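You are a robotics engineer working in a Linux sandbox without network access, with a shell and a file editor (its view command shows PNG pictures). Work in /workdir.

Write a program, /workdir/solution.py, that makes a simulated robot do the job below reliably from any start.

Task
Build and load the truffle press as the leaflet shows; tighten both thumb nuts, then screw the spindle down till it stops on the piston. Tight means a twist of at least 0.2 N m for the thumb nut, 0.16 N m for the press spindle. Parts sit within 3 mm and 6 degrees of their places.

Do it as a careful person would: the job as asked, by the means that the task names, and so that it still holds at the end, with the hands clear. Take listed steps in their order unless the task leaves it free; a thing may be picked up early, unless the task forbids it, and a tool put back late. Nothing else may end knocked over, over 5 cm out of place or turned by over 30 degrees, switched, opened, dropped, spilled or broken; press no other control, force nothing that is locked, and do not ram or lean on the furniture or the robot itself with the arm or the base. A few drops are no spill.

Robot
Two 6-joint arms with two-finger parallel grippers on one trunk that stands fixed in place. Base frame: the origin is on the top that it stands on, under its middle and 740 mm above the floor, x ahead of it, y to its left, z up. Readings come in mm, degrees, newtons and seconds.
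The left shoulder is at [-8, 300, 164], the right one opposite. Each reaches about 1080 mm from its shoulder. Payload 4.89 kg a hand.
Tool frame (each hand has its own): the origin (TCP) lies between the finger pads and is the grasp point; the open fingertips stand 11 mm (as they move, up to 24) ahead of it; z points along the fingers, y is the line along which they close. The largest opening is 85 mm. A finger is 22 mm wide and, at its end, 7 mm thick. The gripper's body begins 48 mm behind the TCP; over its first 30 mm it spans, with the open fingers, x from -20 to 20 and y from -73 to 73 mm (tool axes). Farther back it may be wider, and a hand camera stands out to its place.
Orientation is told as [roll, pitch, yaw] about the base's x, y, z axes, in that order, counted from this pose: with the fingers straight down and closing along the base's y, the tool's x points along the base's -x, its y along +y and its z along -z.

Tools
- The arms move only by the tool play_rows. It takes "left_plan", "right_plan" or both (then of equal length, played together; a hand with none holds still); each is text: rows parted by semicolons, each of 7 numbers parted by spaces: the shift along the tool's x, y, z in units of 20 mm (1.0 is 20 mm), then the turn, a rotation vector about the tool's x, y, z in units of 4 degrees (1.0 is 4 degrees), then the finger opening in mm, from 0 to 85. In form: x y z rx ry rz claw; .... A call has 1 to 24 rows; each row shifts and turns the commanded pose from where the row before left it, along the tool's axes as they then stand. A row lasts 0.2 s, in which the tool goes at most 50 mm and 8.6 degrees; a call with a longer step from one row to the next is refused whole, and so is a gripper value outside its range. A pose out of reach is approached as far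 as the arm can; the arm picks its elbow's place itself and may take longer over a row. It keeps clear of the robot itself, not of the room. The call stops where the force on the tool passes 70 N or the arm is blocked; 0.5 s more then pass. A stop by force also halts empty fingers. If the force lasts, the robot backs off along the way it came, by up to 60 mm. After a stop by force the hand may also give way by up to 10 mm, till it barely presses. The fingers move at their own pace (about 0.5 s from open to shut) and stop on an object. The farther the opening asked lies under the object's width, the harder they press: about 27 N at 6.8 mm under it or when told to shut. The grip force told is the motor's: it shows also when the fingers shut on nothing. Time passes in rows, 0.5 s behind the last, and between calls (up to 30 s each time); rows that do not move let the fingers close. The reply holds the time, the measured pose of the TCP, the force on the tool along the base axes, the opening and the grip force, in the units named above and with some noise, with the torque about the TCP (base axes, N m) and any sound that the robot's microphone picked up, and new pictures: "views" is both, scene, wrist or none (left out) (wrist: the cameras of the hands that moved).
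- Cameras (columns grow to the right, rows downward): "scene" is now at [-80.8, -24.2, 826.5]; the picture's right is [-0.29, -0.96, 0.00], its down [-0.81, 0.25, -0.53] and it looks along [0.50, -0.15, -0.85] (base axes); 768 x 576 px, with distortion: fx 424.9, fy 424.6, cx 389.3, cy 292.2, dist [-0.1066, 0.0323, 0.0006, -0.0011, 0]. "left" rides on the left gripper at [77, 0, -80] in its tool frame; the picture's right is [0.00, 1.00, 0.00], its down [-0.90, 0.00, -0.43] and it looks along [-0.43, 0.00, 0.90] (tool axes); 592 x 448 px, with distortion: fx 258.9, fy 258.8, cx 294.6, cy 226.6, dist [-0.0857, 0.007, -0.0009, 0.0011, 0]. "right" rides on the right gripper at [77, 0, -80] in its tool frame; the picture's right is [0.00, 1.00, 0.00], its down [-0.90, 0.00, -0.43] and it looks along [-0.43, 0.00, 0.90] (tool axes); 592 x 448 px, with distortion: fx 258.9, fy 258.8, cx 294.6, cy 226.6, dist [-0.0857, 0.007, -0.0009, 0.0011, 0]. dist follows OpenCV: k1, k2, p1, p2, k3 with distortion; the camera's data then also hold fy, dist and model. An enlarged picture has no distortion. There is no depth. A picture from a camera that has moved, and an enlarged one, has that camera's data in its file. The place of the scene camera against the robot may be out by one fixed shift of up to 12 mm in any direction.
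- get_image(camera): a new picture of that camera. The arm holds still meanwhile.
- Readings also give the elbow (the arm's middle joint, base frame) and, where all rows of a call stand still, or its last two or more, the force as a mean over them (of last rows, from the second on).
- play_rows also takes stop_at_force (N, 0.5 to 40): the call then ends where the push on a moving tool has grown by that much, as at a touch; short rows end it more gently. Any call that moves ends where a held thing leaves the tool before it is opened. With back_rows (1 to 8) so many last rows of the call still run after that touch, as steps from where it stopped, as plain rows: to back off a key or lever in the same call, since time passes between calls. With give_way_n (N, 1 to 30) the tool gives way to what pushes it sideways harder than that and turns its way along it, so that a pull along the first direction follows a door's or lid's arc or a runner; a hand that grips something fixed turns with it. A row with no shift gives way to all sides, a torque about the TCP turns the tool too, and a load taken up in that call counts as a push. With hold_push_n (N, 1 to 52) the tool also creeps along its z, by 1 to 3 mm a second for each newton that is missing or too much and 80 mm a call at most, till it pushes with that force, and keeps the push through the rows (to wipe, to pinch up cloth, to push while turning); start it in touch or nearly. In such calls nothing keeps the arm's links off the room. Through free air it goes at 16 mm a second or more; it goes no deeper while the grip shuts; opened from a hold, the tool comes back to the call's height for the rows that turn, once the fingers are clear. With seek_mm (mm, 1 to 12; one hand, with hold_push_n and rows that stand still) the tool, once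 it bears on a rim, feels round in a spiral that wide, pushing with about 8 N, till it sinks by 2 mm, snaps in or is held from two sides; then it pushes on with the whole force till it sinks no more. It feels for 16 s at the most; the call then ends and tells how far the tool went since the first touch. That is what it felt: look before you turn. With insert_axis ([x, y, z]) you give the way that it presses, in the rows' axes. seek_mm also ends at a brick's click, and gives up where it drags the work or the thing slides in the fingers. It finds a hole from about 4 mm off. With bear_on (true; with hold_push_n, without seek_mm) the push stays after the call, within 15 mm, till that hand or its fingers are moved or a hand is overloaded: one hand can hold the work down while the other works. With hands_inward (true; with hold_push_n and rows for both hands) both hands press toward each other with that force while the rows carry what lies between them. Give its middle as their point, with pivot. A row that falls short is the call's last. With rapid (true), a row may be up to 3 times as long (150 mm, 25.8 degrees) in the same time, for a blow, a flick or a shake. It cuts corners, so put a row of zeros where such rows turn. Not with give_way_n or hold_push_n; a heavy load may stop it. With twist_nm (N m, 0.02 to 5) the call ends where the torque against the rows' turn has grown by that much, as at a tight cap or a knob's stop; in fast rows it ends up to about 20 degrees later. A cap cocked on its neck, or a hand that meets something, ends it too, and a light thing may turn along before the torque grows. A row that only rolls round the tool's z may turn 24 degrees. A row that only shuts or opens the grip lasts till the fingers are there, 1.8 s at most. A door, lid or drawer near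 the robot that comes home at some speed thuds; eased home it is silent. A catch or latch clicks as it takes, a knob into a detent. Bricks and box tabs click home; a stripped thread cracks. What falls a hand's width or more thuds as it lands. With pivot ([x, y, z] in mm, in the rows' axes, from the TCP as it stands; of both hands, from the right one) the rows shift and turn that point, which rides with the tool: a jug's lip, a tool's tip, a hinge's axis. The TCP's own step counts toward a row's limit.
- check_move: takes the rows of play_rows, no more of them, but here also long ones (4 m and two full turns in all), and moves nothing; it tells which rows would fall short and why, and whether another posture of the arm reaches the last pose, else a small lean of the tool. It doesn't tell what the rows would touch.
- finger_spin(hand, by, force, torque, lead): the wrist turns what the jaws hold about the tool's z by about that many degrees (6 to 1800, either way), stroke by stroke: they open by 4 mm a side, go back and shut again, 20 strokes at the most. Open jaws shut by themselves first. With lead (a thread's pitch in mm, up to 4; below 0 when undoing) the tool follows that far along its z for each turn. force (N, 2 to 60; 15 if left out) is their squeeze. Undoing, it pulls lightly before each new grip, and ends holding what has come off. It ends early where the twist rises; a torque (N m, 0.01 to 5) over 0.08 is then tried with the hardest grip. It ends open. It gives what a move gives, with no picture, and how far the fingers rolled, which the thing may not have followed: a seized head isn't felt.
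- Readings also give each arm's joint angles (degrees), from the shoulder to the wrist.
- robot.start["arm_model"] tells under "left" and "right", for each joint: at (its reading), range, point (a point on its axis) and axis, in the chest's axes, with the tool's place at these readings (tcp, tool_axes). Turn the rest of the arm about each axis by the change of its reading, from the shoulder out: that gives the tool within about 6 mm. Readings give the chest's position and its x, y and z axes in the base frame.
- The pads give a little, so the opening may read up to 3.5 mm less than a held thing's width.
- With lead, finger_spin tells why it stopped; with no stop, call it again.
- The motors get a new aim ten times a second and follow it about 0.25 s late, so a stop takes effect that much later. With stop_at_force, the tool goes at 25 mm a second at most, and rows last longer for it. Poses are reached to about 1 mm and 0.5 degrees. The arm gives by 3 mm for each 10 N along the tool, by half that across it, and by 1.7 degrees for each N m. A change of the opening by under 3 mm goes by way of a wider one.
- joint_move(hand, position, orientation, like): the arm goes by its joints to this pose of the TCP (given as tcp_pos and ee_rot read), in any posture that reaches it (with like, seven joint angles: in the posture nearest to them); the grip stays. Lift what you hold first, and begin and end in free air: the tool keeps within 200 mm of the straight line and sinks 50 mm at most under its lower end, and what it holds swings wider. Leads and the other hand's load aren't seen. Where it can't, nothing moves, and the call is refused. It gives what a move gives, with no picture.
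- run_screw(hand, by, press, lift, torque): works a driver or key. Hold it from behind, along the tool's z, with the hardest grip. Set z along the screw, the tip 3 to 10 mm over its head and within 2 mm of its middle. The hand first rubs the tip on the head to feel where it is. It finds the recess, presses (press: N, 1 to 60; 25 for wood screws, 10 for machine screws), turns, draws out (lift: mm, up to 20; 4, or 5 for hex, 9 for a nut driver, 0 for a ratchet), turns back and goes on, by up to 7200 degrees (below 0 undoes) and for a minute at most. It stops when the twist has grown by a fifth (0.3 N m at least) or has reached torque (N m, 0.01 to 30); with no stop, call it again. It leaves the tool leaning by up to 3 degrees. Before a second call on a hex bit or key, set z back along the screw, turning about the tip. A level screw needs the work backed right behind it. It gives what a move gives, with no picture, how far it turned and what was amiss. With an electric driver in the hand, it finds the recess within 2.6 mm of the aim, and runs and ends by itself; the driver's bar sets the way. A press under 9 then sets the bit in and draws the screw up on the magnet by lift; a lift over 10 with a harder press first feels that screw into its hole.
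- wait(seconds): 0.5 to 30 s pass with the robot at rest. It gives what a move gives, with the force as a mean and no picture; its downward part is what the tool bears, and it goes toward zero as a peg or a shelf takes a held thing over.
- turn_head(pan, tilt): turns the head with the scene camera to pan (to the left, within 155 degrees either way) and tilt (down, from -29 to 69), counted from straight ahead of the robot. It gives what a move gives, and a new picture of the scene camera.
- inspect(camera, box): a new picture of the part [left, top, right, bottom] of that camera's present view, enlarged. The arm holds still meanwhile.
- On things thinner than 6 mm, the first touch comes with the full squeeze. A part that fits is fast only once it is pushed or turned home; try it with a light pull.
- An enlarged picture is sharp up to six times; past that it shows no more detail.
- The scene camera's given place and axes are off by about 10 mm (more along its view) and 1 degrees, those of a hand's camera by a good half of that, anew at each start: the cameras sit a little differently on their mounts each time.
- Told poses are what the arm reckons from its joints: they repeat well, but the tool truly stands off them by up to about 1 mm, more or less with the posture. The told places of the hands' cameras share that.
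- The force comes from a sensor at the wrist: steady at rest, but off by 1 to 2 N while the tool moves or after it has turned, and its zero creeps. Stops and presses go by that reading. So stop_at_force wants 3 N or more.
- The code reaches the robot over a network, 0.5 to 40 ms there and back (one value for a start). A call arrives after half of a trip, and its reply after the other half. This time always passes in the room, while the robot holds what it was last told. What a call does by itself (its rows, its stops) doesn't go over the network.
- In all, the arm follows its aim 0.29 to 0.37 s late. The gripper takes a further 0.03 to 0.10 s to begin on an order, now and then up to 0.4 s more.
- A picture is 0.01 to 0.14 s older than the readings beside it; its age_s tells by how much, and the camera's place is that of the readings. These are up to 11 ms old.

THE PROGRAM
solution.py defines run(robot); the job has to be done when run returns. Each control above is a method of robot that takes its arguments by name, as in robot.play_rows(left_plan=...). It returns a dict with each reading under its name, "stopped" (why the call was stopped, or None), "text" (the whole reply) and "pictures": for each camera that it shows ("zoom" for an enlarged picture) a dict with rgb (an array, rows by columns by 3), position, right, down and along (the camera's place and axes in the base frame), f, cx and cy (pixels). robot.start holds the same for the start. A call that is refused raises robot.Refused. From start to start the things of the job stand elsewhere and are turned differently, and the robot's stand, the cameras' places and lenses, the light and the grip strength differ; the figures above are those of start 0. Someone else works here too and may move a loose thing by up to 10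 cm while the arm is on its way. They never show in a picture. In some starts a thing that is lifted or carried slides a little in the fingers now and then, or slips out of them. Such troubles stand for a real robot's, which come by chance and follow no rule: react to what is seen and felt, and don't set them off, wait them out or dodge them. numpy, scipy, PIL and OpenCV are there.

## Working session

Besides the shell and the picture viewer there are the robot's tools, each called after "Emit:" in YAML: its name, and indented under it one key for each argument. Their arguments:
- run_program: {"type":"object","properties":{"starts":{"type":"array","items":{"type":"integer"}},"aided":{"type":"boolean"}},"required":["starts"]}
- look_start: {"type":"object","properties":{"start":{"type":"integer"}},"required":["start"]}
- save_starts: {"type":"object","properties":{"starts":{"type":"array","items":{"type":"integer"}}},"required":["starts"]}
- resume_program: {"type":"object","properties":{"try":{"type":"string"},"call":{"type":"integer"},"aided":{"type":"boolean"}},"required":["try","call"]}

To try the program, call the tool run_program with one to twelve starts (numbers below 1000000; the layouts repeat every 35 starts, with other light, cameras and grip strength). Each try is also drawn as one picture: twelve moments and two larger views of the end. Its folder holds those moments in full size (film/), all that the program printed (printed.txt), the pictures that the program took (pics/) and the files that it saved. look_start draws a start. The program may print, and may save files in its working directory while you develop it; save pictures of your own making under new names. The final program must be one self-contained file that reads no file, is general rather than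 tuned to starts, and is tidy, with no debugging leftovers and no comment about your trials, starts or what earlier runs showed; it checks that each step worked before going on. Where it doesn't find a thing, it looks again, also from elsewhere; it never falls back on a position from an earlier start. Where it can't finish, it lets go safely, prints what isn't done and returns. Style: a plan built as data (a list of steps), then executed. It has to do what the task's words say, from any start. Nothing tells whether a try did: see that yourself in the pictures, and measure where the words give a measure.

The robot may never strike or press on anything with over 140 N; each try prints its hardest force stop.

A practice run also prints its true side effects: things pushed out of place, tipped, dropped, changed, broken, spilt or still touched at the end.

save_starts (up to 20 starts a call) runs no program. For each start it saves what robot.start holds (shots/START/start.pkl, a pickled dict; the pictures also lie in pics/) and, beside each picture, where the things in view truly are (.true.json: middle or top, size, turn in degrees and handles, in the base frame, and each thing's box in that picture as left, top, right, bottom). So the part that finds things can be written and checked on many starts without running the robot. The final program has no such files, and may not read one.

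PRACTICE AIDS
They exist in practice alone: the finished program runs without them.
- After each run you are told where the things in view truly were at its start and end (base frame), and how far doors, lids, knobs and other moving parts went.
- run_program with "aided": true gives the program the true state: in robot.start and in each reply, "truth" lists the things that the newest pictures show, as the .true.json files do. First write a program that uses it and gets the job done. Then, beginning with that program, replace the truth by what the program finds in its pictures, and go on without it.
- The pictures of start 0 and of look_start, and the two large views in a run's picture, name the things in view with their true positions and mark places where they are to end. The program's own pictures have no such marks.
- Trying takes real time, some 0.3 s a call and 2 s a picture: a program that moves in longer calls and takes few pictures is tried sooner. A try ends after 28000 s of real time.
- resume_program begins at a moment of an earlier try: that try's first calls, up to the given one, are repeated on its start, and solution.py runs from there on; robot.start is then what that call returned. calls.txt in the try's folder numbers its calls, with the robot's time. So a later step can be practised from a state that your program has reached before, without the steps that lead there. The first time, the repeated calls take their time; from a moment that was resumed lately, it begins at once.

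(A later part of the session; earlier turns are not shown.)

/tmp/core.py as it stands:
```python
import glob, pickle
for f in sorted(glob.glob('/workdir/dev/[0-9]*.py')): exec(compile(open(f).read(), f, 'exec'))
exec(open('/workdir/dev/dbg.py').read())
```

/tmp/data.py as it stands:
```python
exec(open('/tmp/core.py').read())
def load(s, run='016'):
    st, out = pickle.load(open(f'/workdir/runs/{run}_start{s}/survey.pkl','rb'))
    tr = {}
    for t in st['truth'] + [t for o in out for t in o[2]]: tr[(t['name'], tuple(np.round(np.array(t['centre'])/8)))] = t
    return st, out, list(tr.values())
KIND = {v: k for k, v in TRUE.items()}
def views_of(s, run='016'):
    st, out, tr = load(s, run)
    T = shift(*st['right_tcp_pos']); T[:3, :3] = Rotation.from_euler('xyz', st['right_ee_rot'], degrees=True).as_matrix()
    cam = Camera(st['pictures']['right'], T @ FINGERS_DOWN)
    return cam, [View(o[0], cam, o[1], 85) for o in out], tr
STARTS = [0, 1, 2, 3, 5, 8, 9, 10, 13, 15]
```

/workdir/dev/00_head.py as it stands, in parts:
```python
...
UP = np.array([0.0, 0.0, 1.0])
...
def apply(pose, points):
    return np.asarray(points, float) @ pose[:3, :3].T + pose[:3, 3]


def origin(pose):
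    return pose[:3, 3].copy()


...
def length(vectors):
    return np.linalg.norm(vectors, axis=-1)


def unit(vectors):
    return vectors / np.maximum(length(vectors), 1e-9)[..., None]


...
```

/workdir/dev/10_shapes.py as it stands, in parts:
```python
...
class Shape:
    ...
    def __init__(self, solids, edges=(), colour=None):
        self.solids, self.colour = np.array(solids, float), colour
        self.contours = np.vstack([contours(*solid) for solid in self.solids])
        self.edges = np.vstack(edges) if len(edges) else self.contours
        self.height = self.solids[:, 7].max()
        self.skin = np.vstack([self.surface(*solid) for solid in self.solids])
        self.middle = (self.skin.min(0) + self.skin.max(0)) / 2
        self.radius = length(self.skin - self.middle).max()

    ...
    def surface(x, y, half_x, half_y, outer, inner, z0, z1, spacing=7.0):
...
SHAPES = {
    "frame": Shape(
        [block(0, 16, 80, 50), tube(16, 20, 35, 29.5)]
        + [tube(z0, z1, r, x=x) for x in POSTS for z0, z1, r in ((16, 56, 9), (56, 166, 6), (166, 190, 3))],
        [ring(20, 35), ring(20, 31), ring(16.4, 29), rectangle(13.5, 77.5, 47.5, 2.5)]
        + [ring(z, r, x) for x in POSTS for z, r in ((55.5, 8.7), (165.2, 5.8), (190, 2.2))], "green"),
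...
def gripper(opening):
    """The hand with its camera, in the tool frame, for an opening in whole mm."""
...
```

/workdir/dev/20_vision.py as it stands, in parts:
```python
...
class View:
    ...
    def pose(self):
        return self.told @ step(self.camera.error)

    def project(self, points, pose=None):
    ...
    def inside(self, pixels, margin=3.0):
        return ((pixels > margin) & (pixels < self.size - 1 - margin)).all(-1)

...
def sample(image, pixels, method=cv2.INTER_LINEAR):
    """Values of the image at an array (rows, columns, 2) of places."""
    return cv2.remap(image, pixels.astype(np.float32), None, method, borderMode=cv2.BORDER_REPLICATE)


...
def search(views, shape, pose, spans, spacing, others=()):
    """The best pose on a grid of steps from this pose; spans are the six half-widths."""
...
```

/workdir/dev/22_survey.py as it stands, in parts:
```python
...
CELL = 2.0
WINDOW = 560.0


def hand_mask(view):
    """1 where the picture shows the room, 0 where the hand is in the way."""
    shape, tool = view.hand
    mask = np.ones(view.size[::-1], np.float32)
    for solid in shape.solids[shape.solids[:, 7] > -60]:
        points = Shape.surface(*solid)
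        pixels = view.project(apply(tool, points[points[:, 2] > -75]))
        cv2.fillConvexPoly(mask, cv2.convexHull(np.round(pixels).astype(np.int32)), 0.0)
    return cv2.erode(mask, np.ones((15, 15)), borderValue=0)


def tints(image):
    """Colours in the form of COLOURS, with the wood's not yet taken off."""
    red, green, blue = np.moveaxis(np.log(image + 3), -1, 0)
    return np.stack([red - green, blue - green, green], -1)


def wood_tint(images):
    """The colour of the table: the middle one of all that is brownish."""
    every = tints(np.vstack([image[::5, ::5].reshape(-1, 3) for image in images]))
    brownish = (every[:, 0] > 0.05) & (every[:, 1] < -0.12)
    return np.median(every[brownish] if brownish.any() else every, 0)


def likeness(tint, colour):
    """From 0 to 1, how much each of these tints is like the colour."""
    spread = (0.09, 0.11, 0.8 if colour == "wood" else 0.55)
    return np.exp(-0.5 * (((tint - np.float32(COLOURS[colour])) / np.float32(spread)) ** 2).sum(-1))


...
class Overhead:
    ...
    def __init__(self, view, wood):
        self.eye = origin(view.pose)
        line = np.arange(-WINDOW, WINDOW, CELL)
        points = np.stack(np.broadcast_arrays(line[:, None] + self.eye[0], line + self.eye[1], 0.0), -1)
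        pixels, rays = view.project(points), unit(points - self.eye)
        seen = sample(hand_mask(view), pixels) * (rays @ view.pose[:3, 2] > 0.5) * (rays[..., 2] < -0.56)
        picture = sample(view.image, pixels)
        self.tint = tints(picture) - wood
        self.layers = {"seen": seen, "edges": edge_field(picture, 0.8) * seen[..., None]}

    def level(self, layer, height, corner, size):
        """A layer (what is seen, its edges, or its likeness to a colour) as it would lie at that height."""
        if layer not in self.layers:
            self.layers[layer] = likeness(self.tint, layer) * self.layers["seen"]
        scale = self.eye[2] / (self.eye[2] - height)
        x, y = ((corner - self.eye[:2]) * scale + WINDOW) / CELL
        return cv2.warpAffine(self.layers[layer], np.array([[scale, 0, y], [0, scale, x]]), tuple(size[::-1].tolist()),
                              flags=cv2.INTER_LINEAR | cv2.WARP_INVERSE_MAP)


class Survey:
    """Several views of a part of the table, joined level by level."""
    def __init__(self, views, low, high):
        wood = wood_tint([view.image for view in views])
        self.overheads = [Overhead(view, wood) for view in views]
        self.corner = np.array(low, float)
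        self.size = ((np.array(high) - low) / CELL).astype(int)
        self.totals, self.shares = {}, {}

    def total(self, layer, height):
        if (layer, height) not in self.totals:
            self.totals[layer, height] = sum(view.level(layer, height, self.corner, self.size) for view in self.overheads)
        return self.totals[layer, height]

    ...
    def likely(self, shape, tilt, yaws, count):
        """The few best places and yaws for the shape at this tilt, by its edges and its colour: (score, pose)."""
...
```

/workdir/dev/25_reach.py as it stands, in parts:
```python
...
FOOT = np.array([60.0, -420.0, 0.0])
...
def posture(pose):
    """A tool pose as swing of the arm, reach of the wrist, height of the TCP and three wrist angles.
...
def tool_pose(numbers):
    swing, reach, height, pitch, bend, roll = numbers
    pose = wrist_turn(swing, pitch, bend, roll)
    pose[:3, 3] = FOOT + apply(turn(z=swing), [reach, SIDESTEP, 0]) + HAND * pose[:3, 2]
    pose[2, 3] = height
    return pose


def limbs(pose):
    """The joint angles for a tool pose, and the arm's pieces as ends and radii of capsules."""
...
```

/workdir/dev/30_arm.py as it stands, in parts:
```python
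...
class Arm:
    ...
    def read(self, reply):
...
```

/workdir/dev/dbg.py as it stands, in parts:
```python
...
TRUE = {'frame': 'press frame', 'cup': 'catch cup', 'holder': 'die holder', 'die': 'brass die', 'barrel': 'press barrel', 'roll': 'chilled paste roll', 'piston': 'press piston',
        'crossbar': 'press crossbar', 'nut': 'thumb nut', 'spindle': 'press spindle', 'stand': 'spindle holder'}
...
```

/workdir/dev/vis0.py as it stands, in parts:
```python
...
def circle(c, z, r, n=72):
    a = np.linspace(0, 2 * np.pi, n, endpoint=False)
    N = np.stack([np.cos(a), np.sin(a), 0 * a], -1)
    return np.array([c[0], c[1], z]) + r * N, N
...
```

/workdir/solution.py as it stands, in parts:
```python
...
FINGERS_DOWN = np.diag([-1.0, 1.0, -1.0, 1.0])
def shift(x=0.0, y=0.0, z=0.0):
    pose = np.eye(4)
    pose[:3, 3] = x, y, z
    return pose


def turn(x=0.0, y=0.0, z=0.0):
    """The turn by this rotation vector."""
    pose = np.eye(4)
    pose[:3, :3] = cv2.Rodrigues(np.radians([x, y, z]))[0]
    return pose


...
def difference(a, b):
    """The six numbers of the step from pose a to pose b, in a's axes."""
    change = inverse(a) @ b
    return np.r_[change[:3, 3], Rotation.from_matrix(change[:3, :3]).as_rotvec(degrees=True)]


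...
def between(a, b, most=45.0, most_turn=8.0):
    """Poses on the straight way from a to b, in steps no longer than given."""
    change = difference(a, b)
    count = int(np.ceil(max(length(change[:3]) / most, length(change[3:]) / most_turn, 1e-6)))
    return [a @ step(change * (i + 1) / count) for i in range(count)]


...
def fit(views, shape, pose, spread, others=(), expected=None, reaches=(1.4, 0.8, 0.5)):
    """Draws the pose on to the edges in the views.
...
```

```bash
cat > /tmp/t9.py <<'E'
exec(open('/tmp/data.py').read())
cv2.setNumThreads(1)
ref = pickle.load(open('/tmp/cal.pkl','rb'))
import sys
for s in STARTS[int(sys.argv[1])::2]:
    cam, views, tr = views_of(s)
    t0 = time.time()
    cam.error = ref[s][0]
    S = Survey(views, (-80, -820), (760, 200)); row = []
    for k in SHAPES:
        sh = SHAPES[k]
        yaws = range(0, 180, 5) if k in ('holder', 'crossbar', 'frame') else range(0, 360, 6) if k == 'spindle' else [0]
        o = ''
        for a, T in S.likely(sh, 77 if k == 'spindle' else 0, yaws, 3 if k == 'nut' else 2):
            c = apply(T, sh.middle)
            vs = sorted(views, key=lambda v: -unit(c - origin(v.pose)) @ (v.pose[:3, 2] - UP))[:4]
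            spread = (3, 1, 3, 1, 5, 0) if k == 'spindle' else (3, 3, 2, 6, 6, 0) if k == 'roll' else (3, 3, 0, 0, 0, 4)
            f = fit(vs, sh, T, spread, reaches=(3, 1.6, 1))
            near = min(tr, key=lambda t: length(c[:2] - t['centre'][:2])); d = length(apply(f.pose, sh.middle)[:2] - near['centre'][:2])
            o += f"{a:.2f}/{f.support:.2f}" + (f"*{d:.0f} " if near['name'] == TRUE[k] and d < 14 else f"({near['name'].split()[-1][:4] if d < 50 else np.round(c[:2]).astype(int)}) ")
        row.append(k[:3] + ' ' + o)
    print(s, '%.1fs' % (time.time() - t0), '|'.join(row))
E
python3 /tmp/t9.py 0 > /tmp/o0 & python3 /tmp/t9.py 1 > /tmp/o1; wait; cat /tmp/o0 /tmp/o1
```

```text
0 5.2s fra 0.41/0.65*0 0.22/0.18(fram) |cup 0.63/0.75*0 0.46/0.54(hold) |hol 0.67/0.86*0 0.37/0.25(cup) |die 0.46/0.70*0 0.23/0.26(nut) |bar 0.72/0.64*1 0.35/0.18([ 286 -694]) |rol 0.57/0.61*0 0.20/0.26(barr) |pis 0.66/0.81*0 0.41/0.28(cup) |cro 0.53/0.76*0 0.30/0.25(cros) |nut 0.56/0.58*1 0.54/0.58*0 0.26/0.43(die) |spi 0.37/0.44*2 0.24/0.13([  16 -356]) |sta 0.68/0.90*0 0.25/0.27(towe) 
2 4.5s fra 0.38/0.58*1 0.21/0.16(fram) |cup 0.60/0.55*1 0.45/0.39(hold) |hol 0.68/0.81*1 0.34/0.27(cup) |die 0.50/0.74*1 0.27/0.24(nut) |bar 0.66/0.50*1 0.33/0.16([ 284 -692]) |rol 0.45/0.51*2 0.17/0.19(barr) |pis 0.71/0.75*1 0.41/0.27(cup) |cro 0.49/0.75*1 0.30/0.24(cros) |nut 0.55/0.57*1 0.52/0.48*1 0.31/0.41(die) |spi 0.38/0.44*3 0.24/0.22([-2  8]) |sta 0.65/0.76*1 0.28/0.23(die) 
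5 5.1s fra 0.44/0.49*1 0.25/0.19(fram) |cup 0.60/0.61*0 0.47/0.54(hold) |hol 0.67/0.78*1 0.36/0.28(cup) |die 0.50/0.64*1 0.26/0.25(divi) |bar 0.67/0.60*1 0.31/0.25([ 658 -280]) |rol 0.35/0.52*1 0.17/0.27(tier) |pis 0.68/0.74*1 0.39/0.28(hold) |cro 0.52/0.71*0 0.30/0.24(cros) |nut 0.59/0.58*1 0.49/0.50*0 0.31/0.40(die) |spi 0.35/0.42*2 0.23/0.12([  14 -356]) |sta 0.62/0.76*0 0.28/0.24(pist) 
9 4.9s fra 0.39/0.61*0 0.21/0.16(fram) |cup 0.65/0.71*1 0.48/0.21(pist) |hol 0.67/0.84*0 0.38/0.23(cup) |die 0.50/0.62*1 0.21/0.23(divi) |bar 0.74/0.60*1 0.36/0.34([556  90]) |rol 0.57/0.63*1 0.23/0.23(barr) |pis 0.74/0.73*1 0.42/0.30(hold) |cro 0.44/0.66*1 0.25/0.20(fram) |nut 0.54/0.55*1 0.51/0.56*0 0.27/0.40(die) |spi 0.37/0.41*1 0.25/0.12([  16 -360]) |sta 0.60/0.88*0 0.26/0.28(die) 
13 4.9s fra 0.43/0.67*0 0.23/0.20(fram) |cup 0.62/0.73*0 0.47/0.52(hold) |hol 0.65/0.93*0 0.41/0.32(cup) |die 0.46/0.76*0 0.22/0.24(divi) |bar 0.74/0.75*1 0.36/0.39([556  92]) |rol 0.56/0.64*1 0.19/0.31(tier) |pis 0.64/0.80*0 0.41/0.28(cup) |cro 0.46/0.78*0 0.26/0.19(fram) |nut 0.52/0.51*0 0.38/0.74*1 0.23/0.24([ 598 -644]) |spi 0.30/0.49*1 0.25/0.13([  14 -360]) |sta 0.67/0.98*0 0.27/0.28(die) 
1 5.0s fra 0.44/0.62*0 0.28/0.23(fram) |cup 0.69/0.79*1 0.46/0.24(pist) |hol 0.68/0.92*1 0.42/0.28(cup) |die 0.53/0.80*0 0.21/0.26(hold) |bar 0.76/0.72*0 0.34/0.27([ 670 -330]) |rol 0.49/0.67*1 0.17/0.30(tier) |pis 0.72/0.77*0 0.48/0.29(cup) |cro 0.50/0.76*1 0.29/0.24(cros) |nut 0.56/0.56*0 0.55/0.56*0 0.28/0.41(die) |spi 0.39/0.47*1 0.25/0.16([  10 -358]) |sta 0.68/0.89*1 0.27/0.19(towe) 
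3 4.7s fra 0.44/0.69*1 0.24/0.16(fram) |cup 0.66/0.86*0 0.44/0.54(hold) |hol 0.65/0.92*1 0.40/0.27(cup) |die 0.52/0.78*1 0.22/0.23(hold) |bar 0.73/0.63*1 0.50/0.37([622 -92]) |rol 0.55/0.65*1 0.18/0.41(tier) |pis 0.65/0.86*0 0.45/0.41(cup) |cro 0.49/0.77*0 0.29/0.28([ 276 -470]) |nut 0.52/0.56*1 0.44/0.59*1 0.27/0.46(die) |spi 0.35/0.47*2 0.25/0.16([  22 -354]) |sta 0.67/0.94*1 0.25/0.25([502  16]) 
8 4.5s fra 0.31/0.68*1 0.17/0.18(fram) |cup 0.41/0.81*0 0.37/0.29(tier) |hol 0.57/0.91*0 0.26/0.24(tier) |die 0.40/0.85*1 0.24/0.24(nut) |bar 0.46/0.72*1 0.24/0.21([ 626 -316]) |rol 0.32/0.62*1 0.17/0.20([  84 -478]) |pis 0.51/0.82*1 0.39/0.19(boar) |cro 0.36/0.74*1 0.21/0.23(cros) |nut 0.48/0.55*1 0.46/0.55*2 0.26/0.30([ 688 -602]) |spi 0.28/0.41*1 0.24/0.25([6 8]) |sta 0.53/0.92*1 0.23/0.14([296  -4]) 
10 4.6s fra 0.42/0.58*0 0.23/0.24(fram) |cup 0.70/0.54*1 0.46/0.48(hold) |hol 0.61/0.69*1 0.42/0.26(cup) |die 0.56/0.60*1 0.24/0.21(nut) |bar 0.66/0.55*0 0.43/0.32([624 -96]) |rol 0.44/0.51*1 0.19/0.33(tier) |pis 0.66/0.82*1 0.49/0.26(cup) |cro 0.46/0.73*0 0.27/0.22([ 392 -684]) |nut 0.56/0.55*1 0.55/0.49*0 0.33/0.24(die) |spi 0.35/0.35*3 0.23/0.23(hold) |sta 0.48/0.70*0 0.28/0.34([540 -60]) 
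15 5.0s fra 0.41/0.61*0 0.21/0.19(fram) |cup 0.60/0.80*0 0.47/0.51(hold) |hol 0.66/0.85*1 0.36/0.28(cup) |die 0.40/0.62*1 0.23/0.26(divi) |bar 0.72/0.68*1 0.43/0.36([568  48]) |rol 0.49/0.66*0 0.20/0.27(barr) |pis 0.57/0.60*0 0.38/0.36(hold) |cro 0.50/0.77*1 0.29/0.23(cros) |nut 0.51/0.53*1 0.46/0.56*0 0.22/0.46(die) |spi 0.29/0.30*7 0.24/0.14([  12 -360]) |sta 0.67/0.88*0 0.29/0.26([468 146]) 
```

```bash
cd /workdir; python3 - <<'E'
p='/workdir/dev/22_survey.py'
s=open(p).read()
old=s[s.index('def hand_mask'):s.index('def tints')]
new='''def silhouette(view, solids, margin):
    """1 where the picture shows one of these solids (shape, pose), with a margin in pixels; else 0."""
    mask = np.zeros(view.size[::-1], np.float32)
    for shape, pose in solids:
        for piece in shape.pieces:
            points = apply(pose, piece)
            points = points[unit(points - origin(view.pose)) @ view.pose[:3, 2] > 0.3]
            if len(points):
                cv2.fillConvexPoly(mask, cv2.convexHull(np.round(view.project(points)).astype(np.int32)), 1.0)
    return cv2.dilate(mask, np.ones((2 * margin + 1,) * 2))


'''
s=s.replace(old,new)
s=s.replace('''        self.eye = origin(view.pose)
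        line = np.arange(-WINDOW''','''        self.view, self.eye = view, origin(view.pose)
        line = np.arange(-WINDOW''')
s=s.replace('''        pixels, rays = view.project(points), unit(points - self.eye)
        seen = sample(hand_mask(view), pixels) * (rays @ view.pose[:3, 2] > 0.5) * (rays[..., 2] < -0.56)
        picture = sample(view.image, pixels)
''','''        self.pixels, rays = view.project(points), unit(points - self.eye)
        seen = 1 - sample(silhouette(view, [view.hand], 7), self.pixels)
        seen *= view.inside(self.pixels, 7) & (rays @ view.pose[:3, 2] > 0.5) & (rays[..., 2] < -0.56)
        picture = sample(view.image, self.pixels)
''')
s=s.replace('''    def level(self, layer''','''    def mark_open(self, solids):
        """Adds the layer of those rays that meet nothing but the table or these solids."""
        known = sample(silhouette(self.view, solids, 3), self.pixels) > 0.5
        self.layers["open"] = ((likeness(self.tint, "wood") > 0.4) | known) * self.layers["seen"]

    def level(self, layer''')
s+='''
    def skyline(self, solids):
        """How high things other than these solids may stand in each cell."""
        for overhead in self.overheads:
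            overhead.mark_open(solids)
        heights = np.full(self.size, TALLEST, np.float32)
        for height in np.arange(TALLEST - 10, -1, -10):
            rays = sum(view.level("open", height, self.corner, self.size) for view in self.overheads)
            heights[rays > np.maximum(0.45 * self.total("seen", height), 0.9)] = height
        return heights
'''
s=s.replace('WINDOW = 560.0\n','WINDOW = 560.0\nTALLEST = 280.0\n')
open(p,'w').write(s)
p='/workdir/dev/10_shapes.py'
s=open(p).read()
s=s.replace('''        self.skin = np.vstack([self.surface(*solid) for solid in self.solids])
''','''        self.pieces = [self.surface(*solid) for solid in self.solids]
        self.skin = np.vstack(self.pieces)
''')
open(p,'w').write(s)
E
cat > /tmp/t10.py <<'E'
exec(open('/tmp/data.py').read())
ref = pickle.load(open('/tmp/cal.pkl','rb'))
ims=[]
for s in (0,1,5,3,8,13):
    cam, views, tr = views_of(s); cam.error = ref[s][0]
    t0=time.time()
    S = Survey(views, (-40, -780), (720, 180))
    things=[(SHAPES[k],T) for k,T,_ in ref[s][1]]+[(SHAPES['spindle'],S.likely(SHAPES['spindle'],77,range(0,360,6),1)[0][1])]
    H = S.skyline(things); print(time.time()-t0)
    im = cv2.applyColorMap(np.uint8(np.sqrt(H/280)*255), cv2.COLORMAP_TURBO)
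    for t in tr:
        j,i=((np.array(t['centre'][:2])-S.corner)/CELL).astype(int)[::-1]
        cv2.circle(im,(int(j),int(i)),3,(255,255,255) if t['name'] in KIND else (255,0,255),-1)
    ims.append(im[::-1, ::-1])
cv2.imwrite('/tmp/m.png', np.vstack([np.hstack(ims[:3]),np.hstack(ims[3:])]))
E
python3 /tmp/t10.py
```

```text
3.1269285678863525
2.32474946975708
2.758424758911133
2.8602774143218994
2.2377054691314697
2.278435707092285
```

View /tmp/m.png

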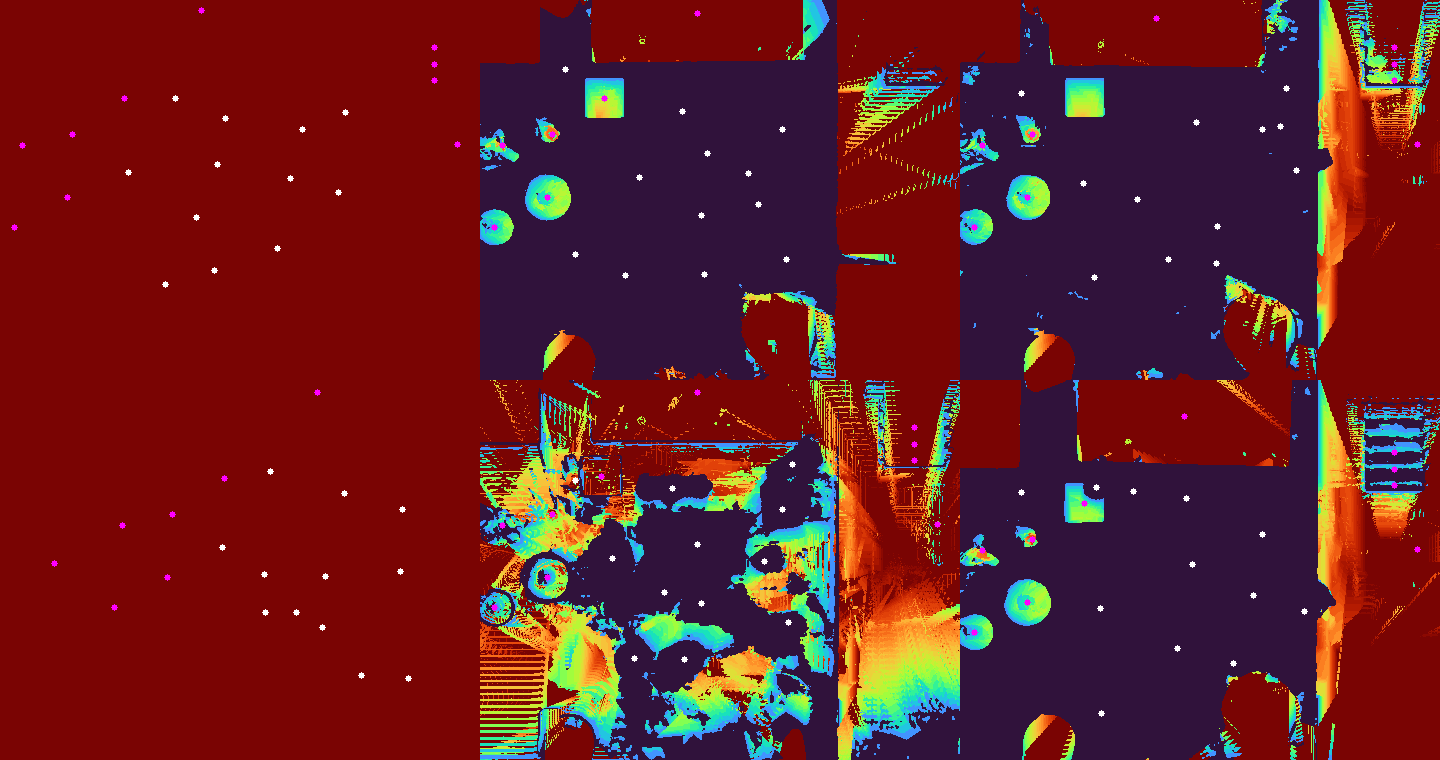

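```bash
cat > /tmp/t11.py <<'E'
exec(open('/tmp/data.py').read())
ref = pickle.load(open('/tmp/cal.pkl','rb'))
for s in (0,3,8):
    cam, views, tr = views_of(s); cam.error = ref[s][0]
    print(s, wood_tint([v.image for v in views]))
    S = Survey(views, (-40, -780), (720, 180))
    things=[(SHAPES[k],T) for k,T,_ in ref[s][1]]
    H = S.skyline(things); print(H.min(), H.mean(), [ (o.layers['open'].dtype.name, round(float(o.layers['open'].mean()),2), round(float(o.layers['seen'].mean()),2)) for o in S.overheads])
E
python3 /tmp/t11.py
```

```text
0 [ 0.29 -0.34  4.68]
280.0 280.0 [('float32', 0.0, 0.0), ('float32', 0.0, 0.0), ('float32', 0.0, 0.0), ('float32', 0.0, 0.0), ('float32', 0.0, 0.0), ('float32', 0.0, 0.0), ('float32', 0.0, 0.0), ('float32', 0.0, 0.0), ('float32', 0.0, 0.0), ('float32', 0.0, 0.0)]
3 [ 0.2  -0.32  4.72]
280.0 280.0 [('float32', 0.0, 0.0), ('float32', 0.0, 0.0), ('float32', 0.0, 0.0), ('float32', 0.0, 0.0), ('float32', 0.0, 0.0), ('float32', 0.0, 0.0), ('float32', 0.0, 0.0), ('float32', 0.0, 0.0), ('float32', 0.0, 0.0), ('float32', 0.0, 0.0)]
8 [ 0.21 -0.29  4.7 ]
0.0 123.102684 [('float32', 0.07, 0.45), ('float32', 0.09, 0.45), ('float32', 0.12, 0.45), ('float32', 0.13, 0.45), ('float32', 0.17, 0.45), ('float32', 0.12, 0.45), ('float32', 0.14, 0.45), ('float32', 0.16, 0.45), ('float32', 0.12, 0.45), ('float32', 0.12, 0.45)]
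```

```bash
cd /workdir; python3 - <<'E'
p='/workdir/dev/22_survey.py'
s=open(p).read()
s=s.replace('''            points = apply(pose, piece)
            points = points[unit(points - origin(view.pose)) @ view.pose[:3, 2] > 0.3]
''','''            points = apply(pose, piece)
            rays = points - origin(view.pose)
            points = points[rays @ view.pose[:3, 2] > np.maximum(0.3 * length(rays), 25)]
''')
old=s[s.index('def wood_tint'):s.index('def likeness')]
new='''def wood_tint(views):
    """The colour of the table: the middle one of all that the views show in front of the arm."""
    points = np.mgrid[150:580:8, -500:0:8, 0:1].reshape(3, -1).T
    colours = []
    for view in views:
        pixels = view.project(points)
        colours.append(sample(view.image, pixels[None])[0][view.inside(pixels)])
    return np.median(tints(np.vstack(colours)), 0)


'''
s=s.replace(old,new)
s=s.replace("wood = wood_tint([view.image for view in views])","wood = wood_tint(views)")
open(p,'w').write(s)
E
python3 /tmp/t10.py
```

```text
2.407390594482422
1.6588521003723145
2.077970266342163
2.2075703144073486
2.2902114391326904
2.731135368347168
```

View /tmp/m.png

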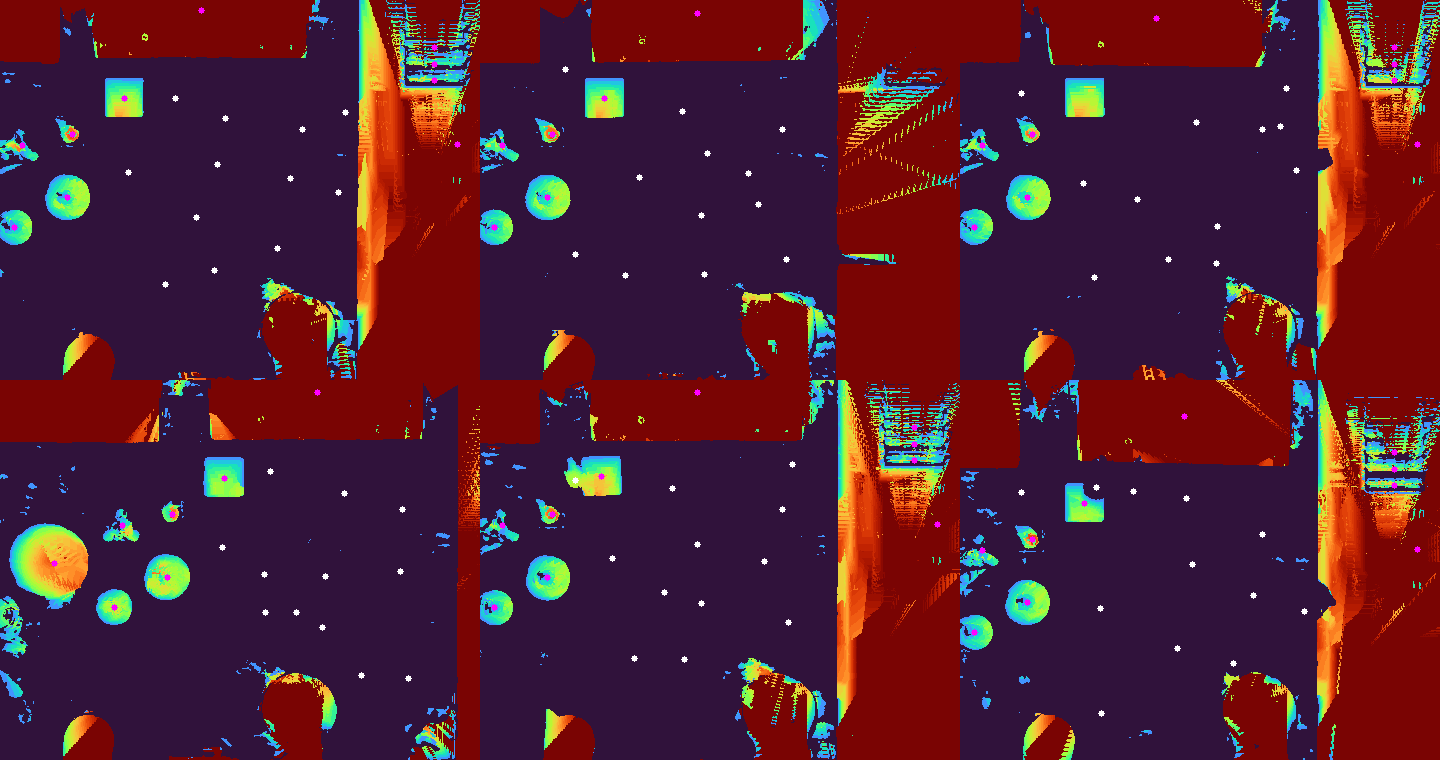

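```bash
cd /workdir; cat >> dev/25_reach.py <<'E'
def sweep(a, b):
    """Poses a row apart that lead from a to b round the arm's foot."""
    first, last = posture(a), posture(b)
    rough = [tool_pose(numbers) for numbers in np.linspace(first, last, 9)]
    changes = np.array([difference(p, q) for p, q in zip(rough, rough[1:])])
    count = int(np.ceil(8 * max(length(changes[:, :3]).max() / 45, length(changes[:, 3:]).max() / 8, 0.01)))
    return [tool_pose(numbers) for numbers in np.linspace(first, last, count + 1)[1:-1]] + [b]


E
cat > dev/e11.py <<'E'
def rows(a, poses):
    return "; ".join(" ".join(f"{v:.5f}" for v in (*(difference(p, q) / [20, 20, 20, 4, 4, 4]), 60)) for p, q in zip([a] + poses, poses))
def run(robot):
    def pose_of(r, side):
        T = shift(*r[side + '_tcp_pos']); T[:3, :3] = Rotation.from_euler('xyz', r[side + '_ee_rot'], degrees=True).as_matrix(); return T @ FINGERS_DOWN
    L = pose_of(robot.start, 'left'); A = pose_of(robot.start, 'right')
    robot.play_rows(left_plan=rows(L, between(L, shift(380, 400, 340) @ FINGERS_DOWN)))
    H = tool_pose([0, 320, 330, 0, 90, 0])
    P = sweep(A, H); robot.play_rows(right_plan=rows(A, P[:24]))
    if len(P) > 24: robot.play_rows(right_plan=rows(P[23], P[24:]))
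    rng = np.random.default_rng(int(robot.start['right_tcp_pos'][0])); out = []
    while len(out) < 700:
        r, az = rng.uniform(100, 300), rng.uniform(-70, 110)
        z = rng.choice([rng.uniform(15, 90), rng.uniform(15, 90), rng.uniform(90, 330)])
        T = shift(*(FOOT + r * np.array([np.cos(np.radians(az)), np.sin(np.radians(az)), 0]) + z * UP)) @ turn(z=rng.uniform(0, 360)) @ turn(y=rng.choice([0, rng.uniform(-50, 65), rng.uniform(-50, 65), rng.uniform(-50, 65)])) @ FINGERS_DOWN
        c = posture(T)
        if c[1] < 60 or abs(c[5]) > 170: continue
        top = shift(z=max(0, 250 - z)) @ T
        P = sweep(H, top); P = [P[int(i)] for i in np.linspace(len(P) - 1, 0, min(len(P), 10))][::-1] + between(top, T, 80)
        rep = robot.check_move(right_plan=rows(H, P))
        out.append((T, P, rep['text']))
    pickle.dump(out, open('reach.pkl', 'wb'))
    print([o[2] for o in out[:6]])
E
cat > dev/x.sh <<'E'
#!/bin/bash
# build an experiment: core + debug helpers + given files
cd /workdir; cat dev/[0-8]*.py dev/dbg.py "$@" > solution.py; python3 -m py_compile solution.py
E
dev/x.sh dev/e11.py
```

```text
(no output)
```

Emit:
run_program:
  starts: [4,8,9]
  aided: true

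```text
start 4: the program ran to its end; ended at 11 s after 702 calls; force stops 0; side effects: none; picture: runs/017_start4/film.png
truly, at the start (base frame, mm): press frame middle [390.0, -255.0, 95.0], turned -90.0 degrees; catch cup middle [235.0, -204.0, 13.0], turned -156.0 degrees; die holder middle [380.0, -91.0, 9.0], turned 10.0 degrees; brass die middle [224.0, -65.0, 8.0], turned 106.0 degrees; press barrel middle [495.0, -346.0, 40.0], turned -49.0 degrees; chilled paste roll middle [610.0, -11.0, 29.0], turned -107.0 degrees; press piston middle [495.0, -232.0, 12.0], turned -102.0 degrees; press crossbar middle [409.0, -493.0, 7.0], turned -4.0 degrees; thumb nut middle [399.0, -434.0, 8.0], turned 101.0 degrees; thumb nut middle [345.0, -367.0, 8.0], turned 104.0 degrees; press spindle middle [279.0, -417.0, 16.0], turned 164.0 degrees; fountain auger middle [450.0, 35.0, 88.0], turned -90.0 degrees; small white board middle [523.0, -70.0, 2.0], turned -90.0 degrees; auger holder middle [450.0, 35.0, 30.0], turned -90.0 degrees; leaflet middle [697.0, -267.0, 133.0], turned -89.0 degrees; fountain tower middle [428.0, 135.0, 70.0], turned -90.0 degrees
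truly, at the end (base frame, mm): press frame middle [390.0, -255.0, 95.0], turned -90.0 degrees; catch cup middle [235.0, -204.0, 13.0], turned -156.0 degrees; die holder middle [380.0, -91.0, 9.0], turned 10.0 degrees; brass die middle [224.0, -65.0, 8.0], turned 106.0 degrees; press barrel middle [495.0, -346.0, 40.0], turned -49.0 degrees; chilled paste roll middle [610.0, -11.0, 29.0], turned -107.0 degrees; press piston middle [495.0, -232.0, 12.0], turned -102.0 degrees; press crossbar middle [409.0, -493.0, 7.0], turned -4.0 degrees; thumb nut middle [399.0, -434.0, 8.0], turned 101.0 degrees; thumb nut middle [345.0, -367.0, 8.0], turned 104.0 degrees; press spindle middle [279.0, -417.0, 16.0], turned 164.0 degrees; fountain base middle [353.0, 270.0, 41.0], turned -90.0 degrees; spindle holder middle [460.0, -425.0, 20.0], turned -90.0 degrees; fountain tower middle [428.0, 135.0, 70.0], turned -90.0 degrees; leaflet middle [697.0, -267.0, 133.0], turned -89.0 degrees; fountain auger middle [450.0, 35.0, 88.0], turned -90.0 degrees
["right hand would fall short: row 11, 12, 13 (row 11: the arm would meet the robot's body; short by 41.0 mm and 0.0 degrees; no clear posture reaches the last pose from here)", 'every row is in reach', 'every row is in reach', 'every row is in reach', 'every row is in reach', 'every row is in reach']

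start 8: the program ran to its end; ended at 10 s after 702 calls; force stops 0; side effects: none; picture: runs/017_start8/film.png
truly, at the start (base frame, mm): press frame middle [390.0, -255.0, 95.0], turned -90.0 degrees; catch cup middle [160.0, -229.0, 13.0], turned 117.0 degrees; die holder middle [362.0, -85.0, 9.0], turned -3.0 degrees; brass die middle [163.0, -130.0, 8.0], turned 152.0 degrees; press barrel middle [295.0, -189.0, 40.0], turned -101.0 degrees; chilled paste roll middle [518.0, -11.0, 31.0], turned -23.0 degrees; press piston middle [273.0, -263.0, 12.0], turned -114.0 degrees; press crossbar middle [502.0, -206.0, 7.0], turned 93.0 degrees; thumb nut middle [357.0, -390.0, 8.0], turned 130.0 degrees; thumb nut middle [234.0, -438.0, 8.0], turned -145.0 degrees; press spindle middle [550.0, -446.0, 16.0], turned 25.0 degrees; fountain auger middle [450.0, 35.0, 88.0], turned -90.0 degrees; auger holder middle [450.0, 35.0, 30.0], turned -90.0 degrees; fountain tower middle [428.0, 135.0, 70.0], turned -90.0 degrees; small white board middle [527.0, -64.0, 2.0], turned -88.0 degrees; spindle holder middle [460.0, -425.0, 20.0], turned -90.0 degrees
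truly, at the end (base frame, mm): press frame middle [390.0, -255.0, 95.0], turned -90.0 degrees; catch cup middle [160.0, -229.0, 13.0], turned 117.0 degrees; die holder middle [362.0, -85.0, 9.0], turned -3.0 degrees; brass die middle [163.0, -130.0, 8.0], turned 152.0 degrees; press barrel middle [295.0, -189.0, 40.0], turned -101.0 degrees; chilled paste roll middle [518.0, -11.0, 31.0], turned -23.0 degrees; press piston middle [273.0, -263.0, 12.0], turned -114.0 degrees; press crossbar middle [502.0, -206.0, 7.0], turned 93.0 degrees; thumb nut middle [357.0, -390.0, 8.0], turned 130.0 degrees; thumb nut middle [234.0, -438.0, 8.0], turned -145.0 degrees; press spindle middle [550.0, -446.0, 16.0], turned 25.0 degrees; fountain base middle [353.0, 270.0, 41.0], turned -90.0 degrees; spindle holder middle [460.0, -425.0, 20.0], turned -90.0 degrees; fountain tower middle [428.0, 135.0, 70.0], turned -90.0 degrees; leaflet middle [694.0, -255.0, 133.0], turned -90.0 degrees; fountain auger middle [450.0, 35.0, 88.0], turned -90.0 degrees
['every row is in reach', "right hand would fall short: row 8, 9, 10, 11, 12, 13 (row 8: the arm would meet the robot's body; short by 24.0 mm and 7.0 degrees; no clear posture reaches the last pose from here)", "right hand would fall short: row 10, 11, 12, 13 (row 10: the arm would meet the robot's body; short by 21.0 mm and 10.0 degrees; no clear posture reaches the last pose from here; it does with the tool turned by [-23.0, -19.0, -5.0] degrees about the base axes)", 'every row is in reach', "right hand would fall short: row 13 (row 13: the arm would meet the robot's body; short by 32.0 mm and 0.0 degrees; no clear posture reaches the last pose from here; it does with the tool turned by [10.0, -10.0, 5.0] degrees about the base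 axes)", 'every row is in reach']

start 9: the program ran to its end; ended at 38 s after 702 calls; force stops 0; side effects: none; picture: runs/017_start9/film.png
truly, at the start (base frame, mm): press frame middle [340.0, -255.0, 95.0], turned -90.0 degrees; catch cup middle [160.0, -155.0, 13.0], turned -154.0 degrees; die holder middle [339.0, -94.0, 9.0], turned 9.0 degrees; brass die middle [121.0, -20.0, 8.0], turned -30.0 degrees; press barrel middle [497.0, -187.0, 40.0], turned -86.0 degrees; chilled paste roll middle [476.0, -70.0, 33.0], turned 93.0 degrees; press piston middle [466.0, -276.0, 12.0], turned 133.0 degrees; press crossbar middle [152.0, -293.0, 7.0], turned 116.0 degrees; thumb nut middle [391.0, -487.0, 8.0], turned 4.0 degrees; press spindle middle [389.0, -398.0, 16.0], turned -85.0 degrees; fountain auger middle [400.0, 35.0, 88.0], turned -90.0 degrees; leaflet middle [650.0, -215.0, 133.0], turned -90.0 degrees; small white board middle [474.0, -58.0, 2.0], turned -98.0 degrees; short card divider middle [508.0, -690.0, 15.0], turned -90.0 degrees; short card divider middle [541.0, -690.0, 15.0], turned -90.0 degrees; auger holder middle [400.0, 35.0, 30.0], turned -90.0 degrees
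truly, at the end (base frame, mm): press frame middle [340.0, -255.0, 95.0], turned -90.0 degrees; catch cup middle [160.0, -155.0, 13.0], turned -154.0 degrees; die holder middle [339.0, -94.0, 9.0], turned 9.0 degrees; brass die middle [121.0, -20.0, 8.0], turned -30.0 degrees; press barrel middle [497.0, -187.0, 40.0], turned -86.0 degrees; chilled paste roll middle [476.0, -70.0, 33.0], turned 93.0 degrees; press piston middle [466.0, -276.0, 12.0], turned 133.0 degrees; press crossbar middle [152.0, -293.0, 7.0], turned 116.0 degrees; thumb nut middle [265.0, -406.0, 8.0], turned 166.0 degrees; thumb nut middle [391.0, -487.0, 8.0], turned 4.0 degrees; press spindle middle [389.0, -398.0, 16.0], turned -85.0 degrees; fountain base middle [303.0, 270.0, 41.0], turned -90.0 degrees; spindle holder middle [410.0, -425.0, 20.0], turned -90.0 degrees; leaflet middle [650.0, -215.0, 133.0], turned -90.0 degrees; leaflet middle [639.0, 270.0, 133.0], turned -90.0 degrees; fountain tower middle [378.0, 135.0, 70.0], turned -90.0 degrees
["right hand would fall short: row 13 (row 13: the arm would meet the robot's body; short by 38.0 mm and 0.0 degrees; no clear posture reaches the last pose from here; it does with the tool turned by [-12.0, -8.0, 2.0] degrees about the base axes)", "right hand would fall short: row 12, 13 (row 12: the arm would meet the robot's body; short by 39.0 mm and 0.0 degrees; no clear posture reaches the last pose from here; it does with the tool turned by [-6.0, 14.0, -2.0] degrees about the base axes)", "right hand would fall short: row 10, 11, 12, 13 (row 10: the arm would meet the robot's body; short by 12.0 mm and 9.0 degrees; no clear posture reaches the last pose from here; it does with the tool turned by [0.0, 6.0, 14.0] degrees about the base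 axes)", "right hand would fall short: row 11 (row 11: the arm would meet the robot's body; short by 39.0 mm and 0.0 degrees; no clear posture reaches the last pose from here; it does with the tool turned by [-9.0, -11.0, 5.0] degrees about the base axes)", 'every row is in reach', 'every row is in reach']
```

```bash
cat > /tmp/t12.py <<'E'
exec(open('/tmp/core.py').read())
import re, collections
D = sum([pickle.load(open(f,'rb')) for f in glob.glob('/workdir/runs/017_start*/reach.pkl')], [])
print(collections.Counter(re.search(r'\(row \d+: ([^;]*)', t).group(1) if 'short' in t else t for _,_,t in D))
def segdist(a, b):
    s = np.linspace(0,1,15)[:,None]; P = a[0]+s*(a[1]-a[0]); d=b[1]-b[0]
    t = np.clip((P-b[0])@d/(d@d),0,1); return length(P-b[0]-t[:,None]*d).min()
def ptdist(P, b):
    d=b[1]-b[0]; t = np.clip((P-b[0])@d/(d@d),0,1); return length(P-b[0]-t[:,None]*d).min()
G = gripper(60); Gs = G.skin[G.skin[:,2] > -125][::3]
X=[];Y=[];names=[]
for T,P,t in D:
    bad = [int(x) for x in re.search(r'row ([\d, ]+) \(', t).group(1).split(',')] if 'short' in t else []
    first = min(bad) if bad else 99
    for i in ([len(P)] if not bad else [first]):
        Q = P[i-1]; j, e = limbs(Q); g = apply(Q, Gs)
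        f = [segdist(e[a], e[b]) for a in (3,4,5,6) for b in (0,1,2) if (a,b)!=(3,2)] + [segdist(e[6],e[3]), segdist(e[5],e[3])] + [ptdist(g, e[b]) for b in (0,1,2,3)] + [180-j[2], length(g[:,:2]).min(), length(e[4:,:,:2]).min()]
        X.append(f); Y.append(not bad)
names = [f'{a}-{b}' for a in (3,4,5,6) for b in (0,1,2) if (a,b)!=(3,2)]+['6-3','5-3']+[f'g-{b}' for b in range(4)]+['fold','gtrunk','wtrunk']
X=np.array(X);Y=np.array(Y); print(len(Y), Y.sum())
lo = np.percentile(X[Y],0.2,axis=0)
for n,l,m,c in zip(names,lo,X[Y].min(0),(X[~Y]<lo).sum(0)): print(n, '%.0f %.0f'%(l,m), c, 'only', ((X[~Y]<lo)[:,names.index(n)] & ((X[~Y]<lo).sum(1)==1)).sum())
print('unexplained', (~(X[~Y]<lo).any(1)).sum(), 'of', (~Y).sum())
pickle.dump((X,Y,names),open('/tmp/xy.pkl','wb'))
E
python3 /tmp/t12.py
```

```text
Counter({'every row is in reach': 1210, "the arm would meet the robot's body": 888, 'joint 1 at its end (1 is at the shoulder)': 2})
2100 1210
3-0 152 150 256 only 0
3-1 152 150 256 only 0
4-0 152 150 256 only 0
4-1 152 150 256 only 0
4-2 140 138 256 only 0
5-0 193 191 221 only 0
5-1 138 136 221 only 0
5-2 126 123 247 only 0
6-0 190 184 57 only 0
6-1 162 151 140 only 1
6-2 165 151 145 only 2
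6-3 119 116 5 only 1
5-3 127 127 1 only 0
g-0 88 85 91 only 4
g-1 75 69 416 only 21
g-2 77 63 409 only 76
g-3 42 39 1 only 0
fold 21 21 256 only 0
gtrunk 39 25 3 only 1
wtrunk 59 21 5 only 3
unexplained 130 of 890
```

```bash
cat > /tmp/t13.py <<'E'
import pickle, numpy as np, itertools
X,Y,names=pickle.load(open('/tmp/xy.pkl','rb'))
c=lambda n:X[:,names.index(n)]
for f,g0,g1,g2,w in [(21,88,75,77,0),(22,95,85,85,0),(22,95,90,85,0),(22,95,90,90,0),(22,100,95,90,0),(22,100,100,95,0),(22,100,100,100,0),(22,100,100,100,90),(22,90,100,90,90),(22,90,100,85,90)]:
    ok=(c('fold')>f)&(c('g-0')>g0)&(c('g-1')>g1)&(c('g-2')>g2)&(c('wtrunk')>w)
    print(f,g0,g1,g2,w,'false ok',(ok&~Y).sum(),'lost',(~ok&Y).sum())
np.set_printoptions(precision=0,suppress=True,linewidth=200)
print(names); print(X[ok&~Y][:14])
E
python3 /tmp/t13.py
```

```text
21 88 75 77 0 false ok 145 lost 15
22 95 85 85 0 false ok 61 lost 74
22 95 90 85 0 false ok 52 lost 93
22 95 90 90 0 false ok 52 lost 94
22 100 95 90 0 false ok 47 lost 117
22 100 100 95 0 false ok 43 lost 141
22 100 100 100 0 false ok 43 lost 142
22 100 100 100 90 false ok 36 lost 155
22 90 100 90 90 false ok 37 lost 150
22 90 100 85 90 false ok 37 lost 149
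['3-0', '3-1', '4-0', '4-1', '4-2', '5-0', '5-1', '5-2', '6-0', '6-1', '6-2', '6-3', '5-3', 'g-0', 'g-1', 'g-2', 'g-3', 'fold', 'gtrunk', 'wtrunk']
[[323. 323. 343. 343. 298. 368. 343. 290. 295. 262. 261. 162. 127. 166. 125. 127. 159.  49. 430. 411.]
 [319. 319. 338. 338. 294. 363. 338. 286. 294. 262. 260. 162. 127. 159. 116. 119. 170.  49. 486. 438.]
 [222. 222. 224. 224. 205. 250. 211. 190. 303. 300. 304. 119. 127. 227. 227. 262.  58.  32.  79. 182.]
 [271. 271. 279. 279. 250. 303. 272. 238. 294. 269. 270. 161. 127. 202. 158. 158. 153.  40. 514. 443.]
 [295. 295. 307. 307. 272. 332. 304. 262. 285. 261. 262. 160. 127. 160. 150. 159. 149.  44. 478. 411.]
 [311. 311. 327. 327. 287. 353. 327. 279. 290. 250. 250. 161. 127. 184. 103. 105. 180.  47. 451. 405.]
 [315. 315. 332. 332. 290. 357. 331. 282. 299. 262. 261. 161. 127. 197. 119. 121. 172.  48. 467. 415.]
 [319. 319. 337. 337. 294. 362. 336. 285. 297. 265. 264. 162. 127. 187. 126. 127. 147.  49. 460. 429.]
 [318. 318. 337. 337. 294. 362. 336. 285. 298. 263. 262. 161. 127. 184. 116. 117. 173.  48. 480. 433.]
 [323. 323. 343. 343. 298. 368. 343. 290. 296. 263. 262. 162. 127. 163. 132. 134. 169.  49. 430. 412.]
 [311. 311. 327. 327. 286. 352. 326. 278. 283. 252. 252. 162. 127. 147. 104. 106. 166.  47. 450. 404.]
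 [231. 231. 234. 234. 213. 262. 226. 200. 271. 251. 254. 157. 127. 187. 149. 150. 134.  33. 512. 418.]
 [313. 313. 330. 330. 289. 355. 329. 280. 293. 261. 260. 162. 127. 181. 133. 134. 168.  47. 490. 429.]
 [326. 326. 348. 348. 301. 372. 347. 293. 303. 272. 270. 162. 127. 176. 122. 122. 167.  50. 471. 426.]]
```

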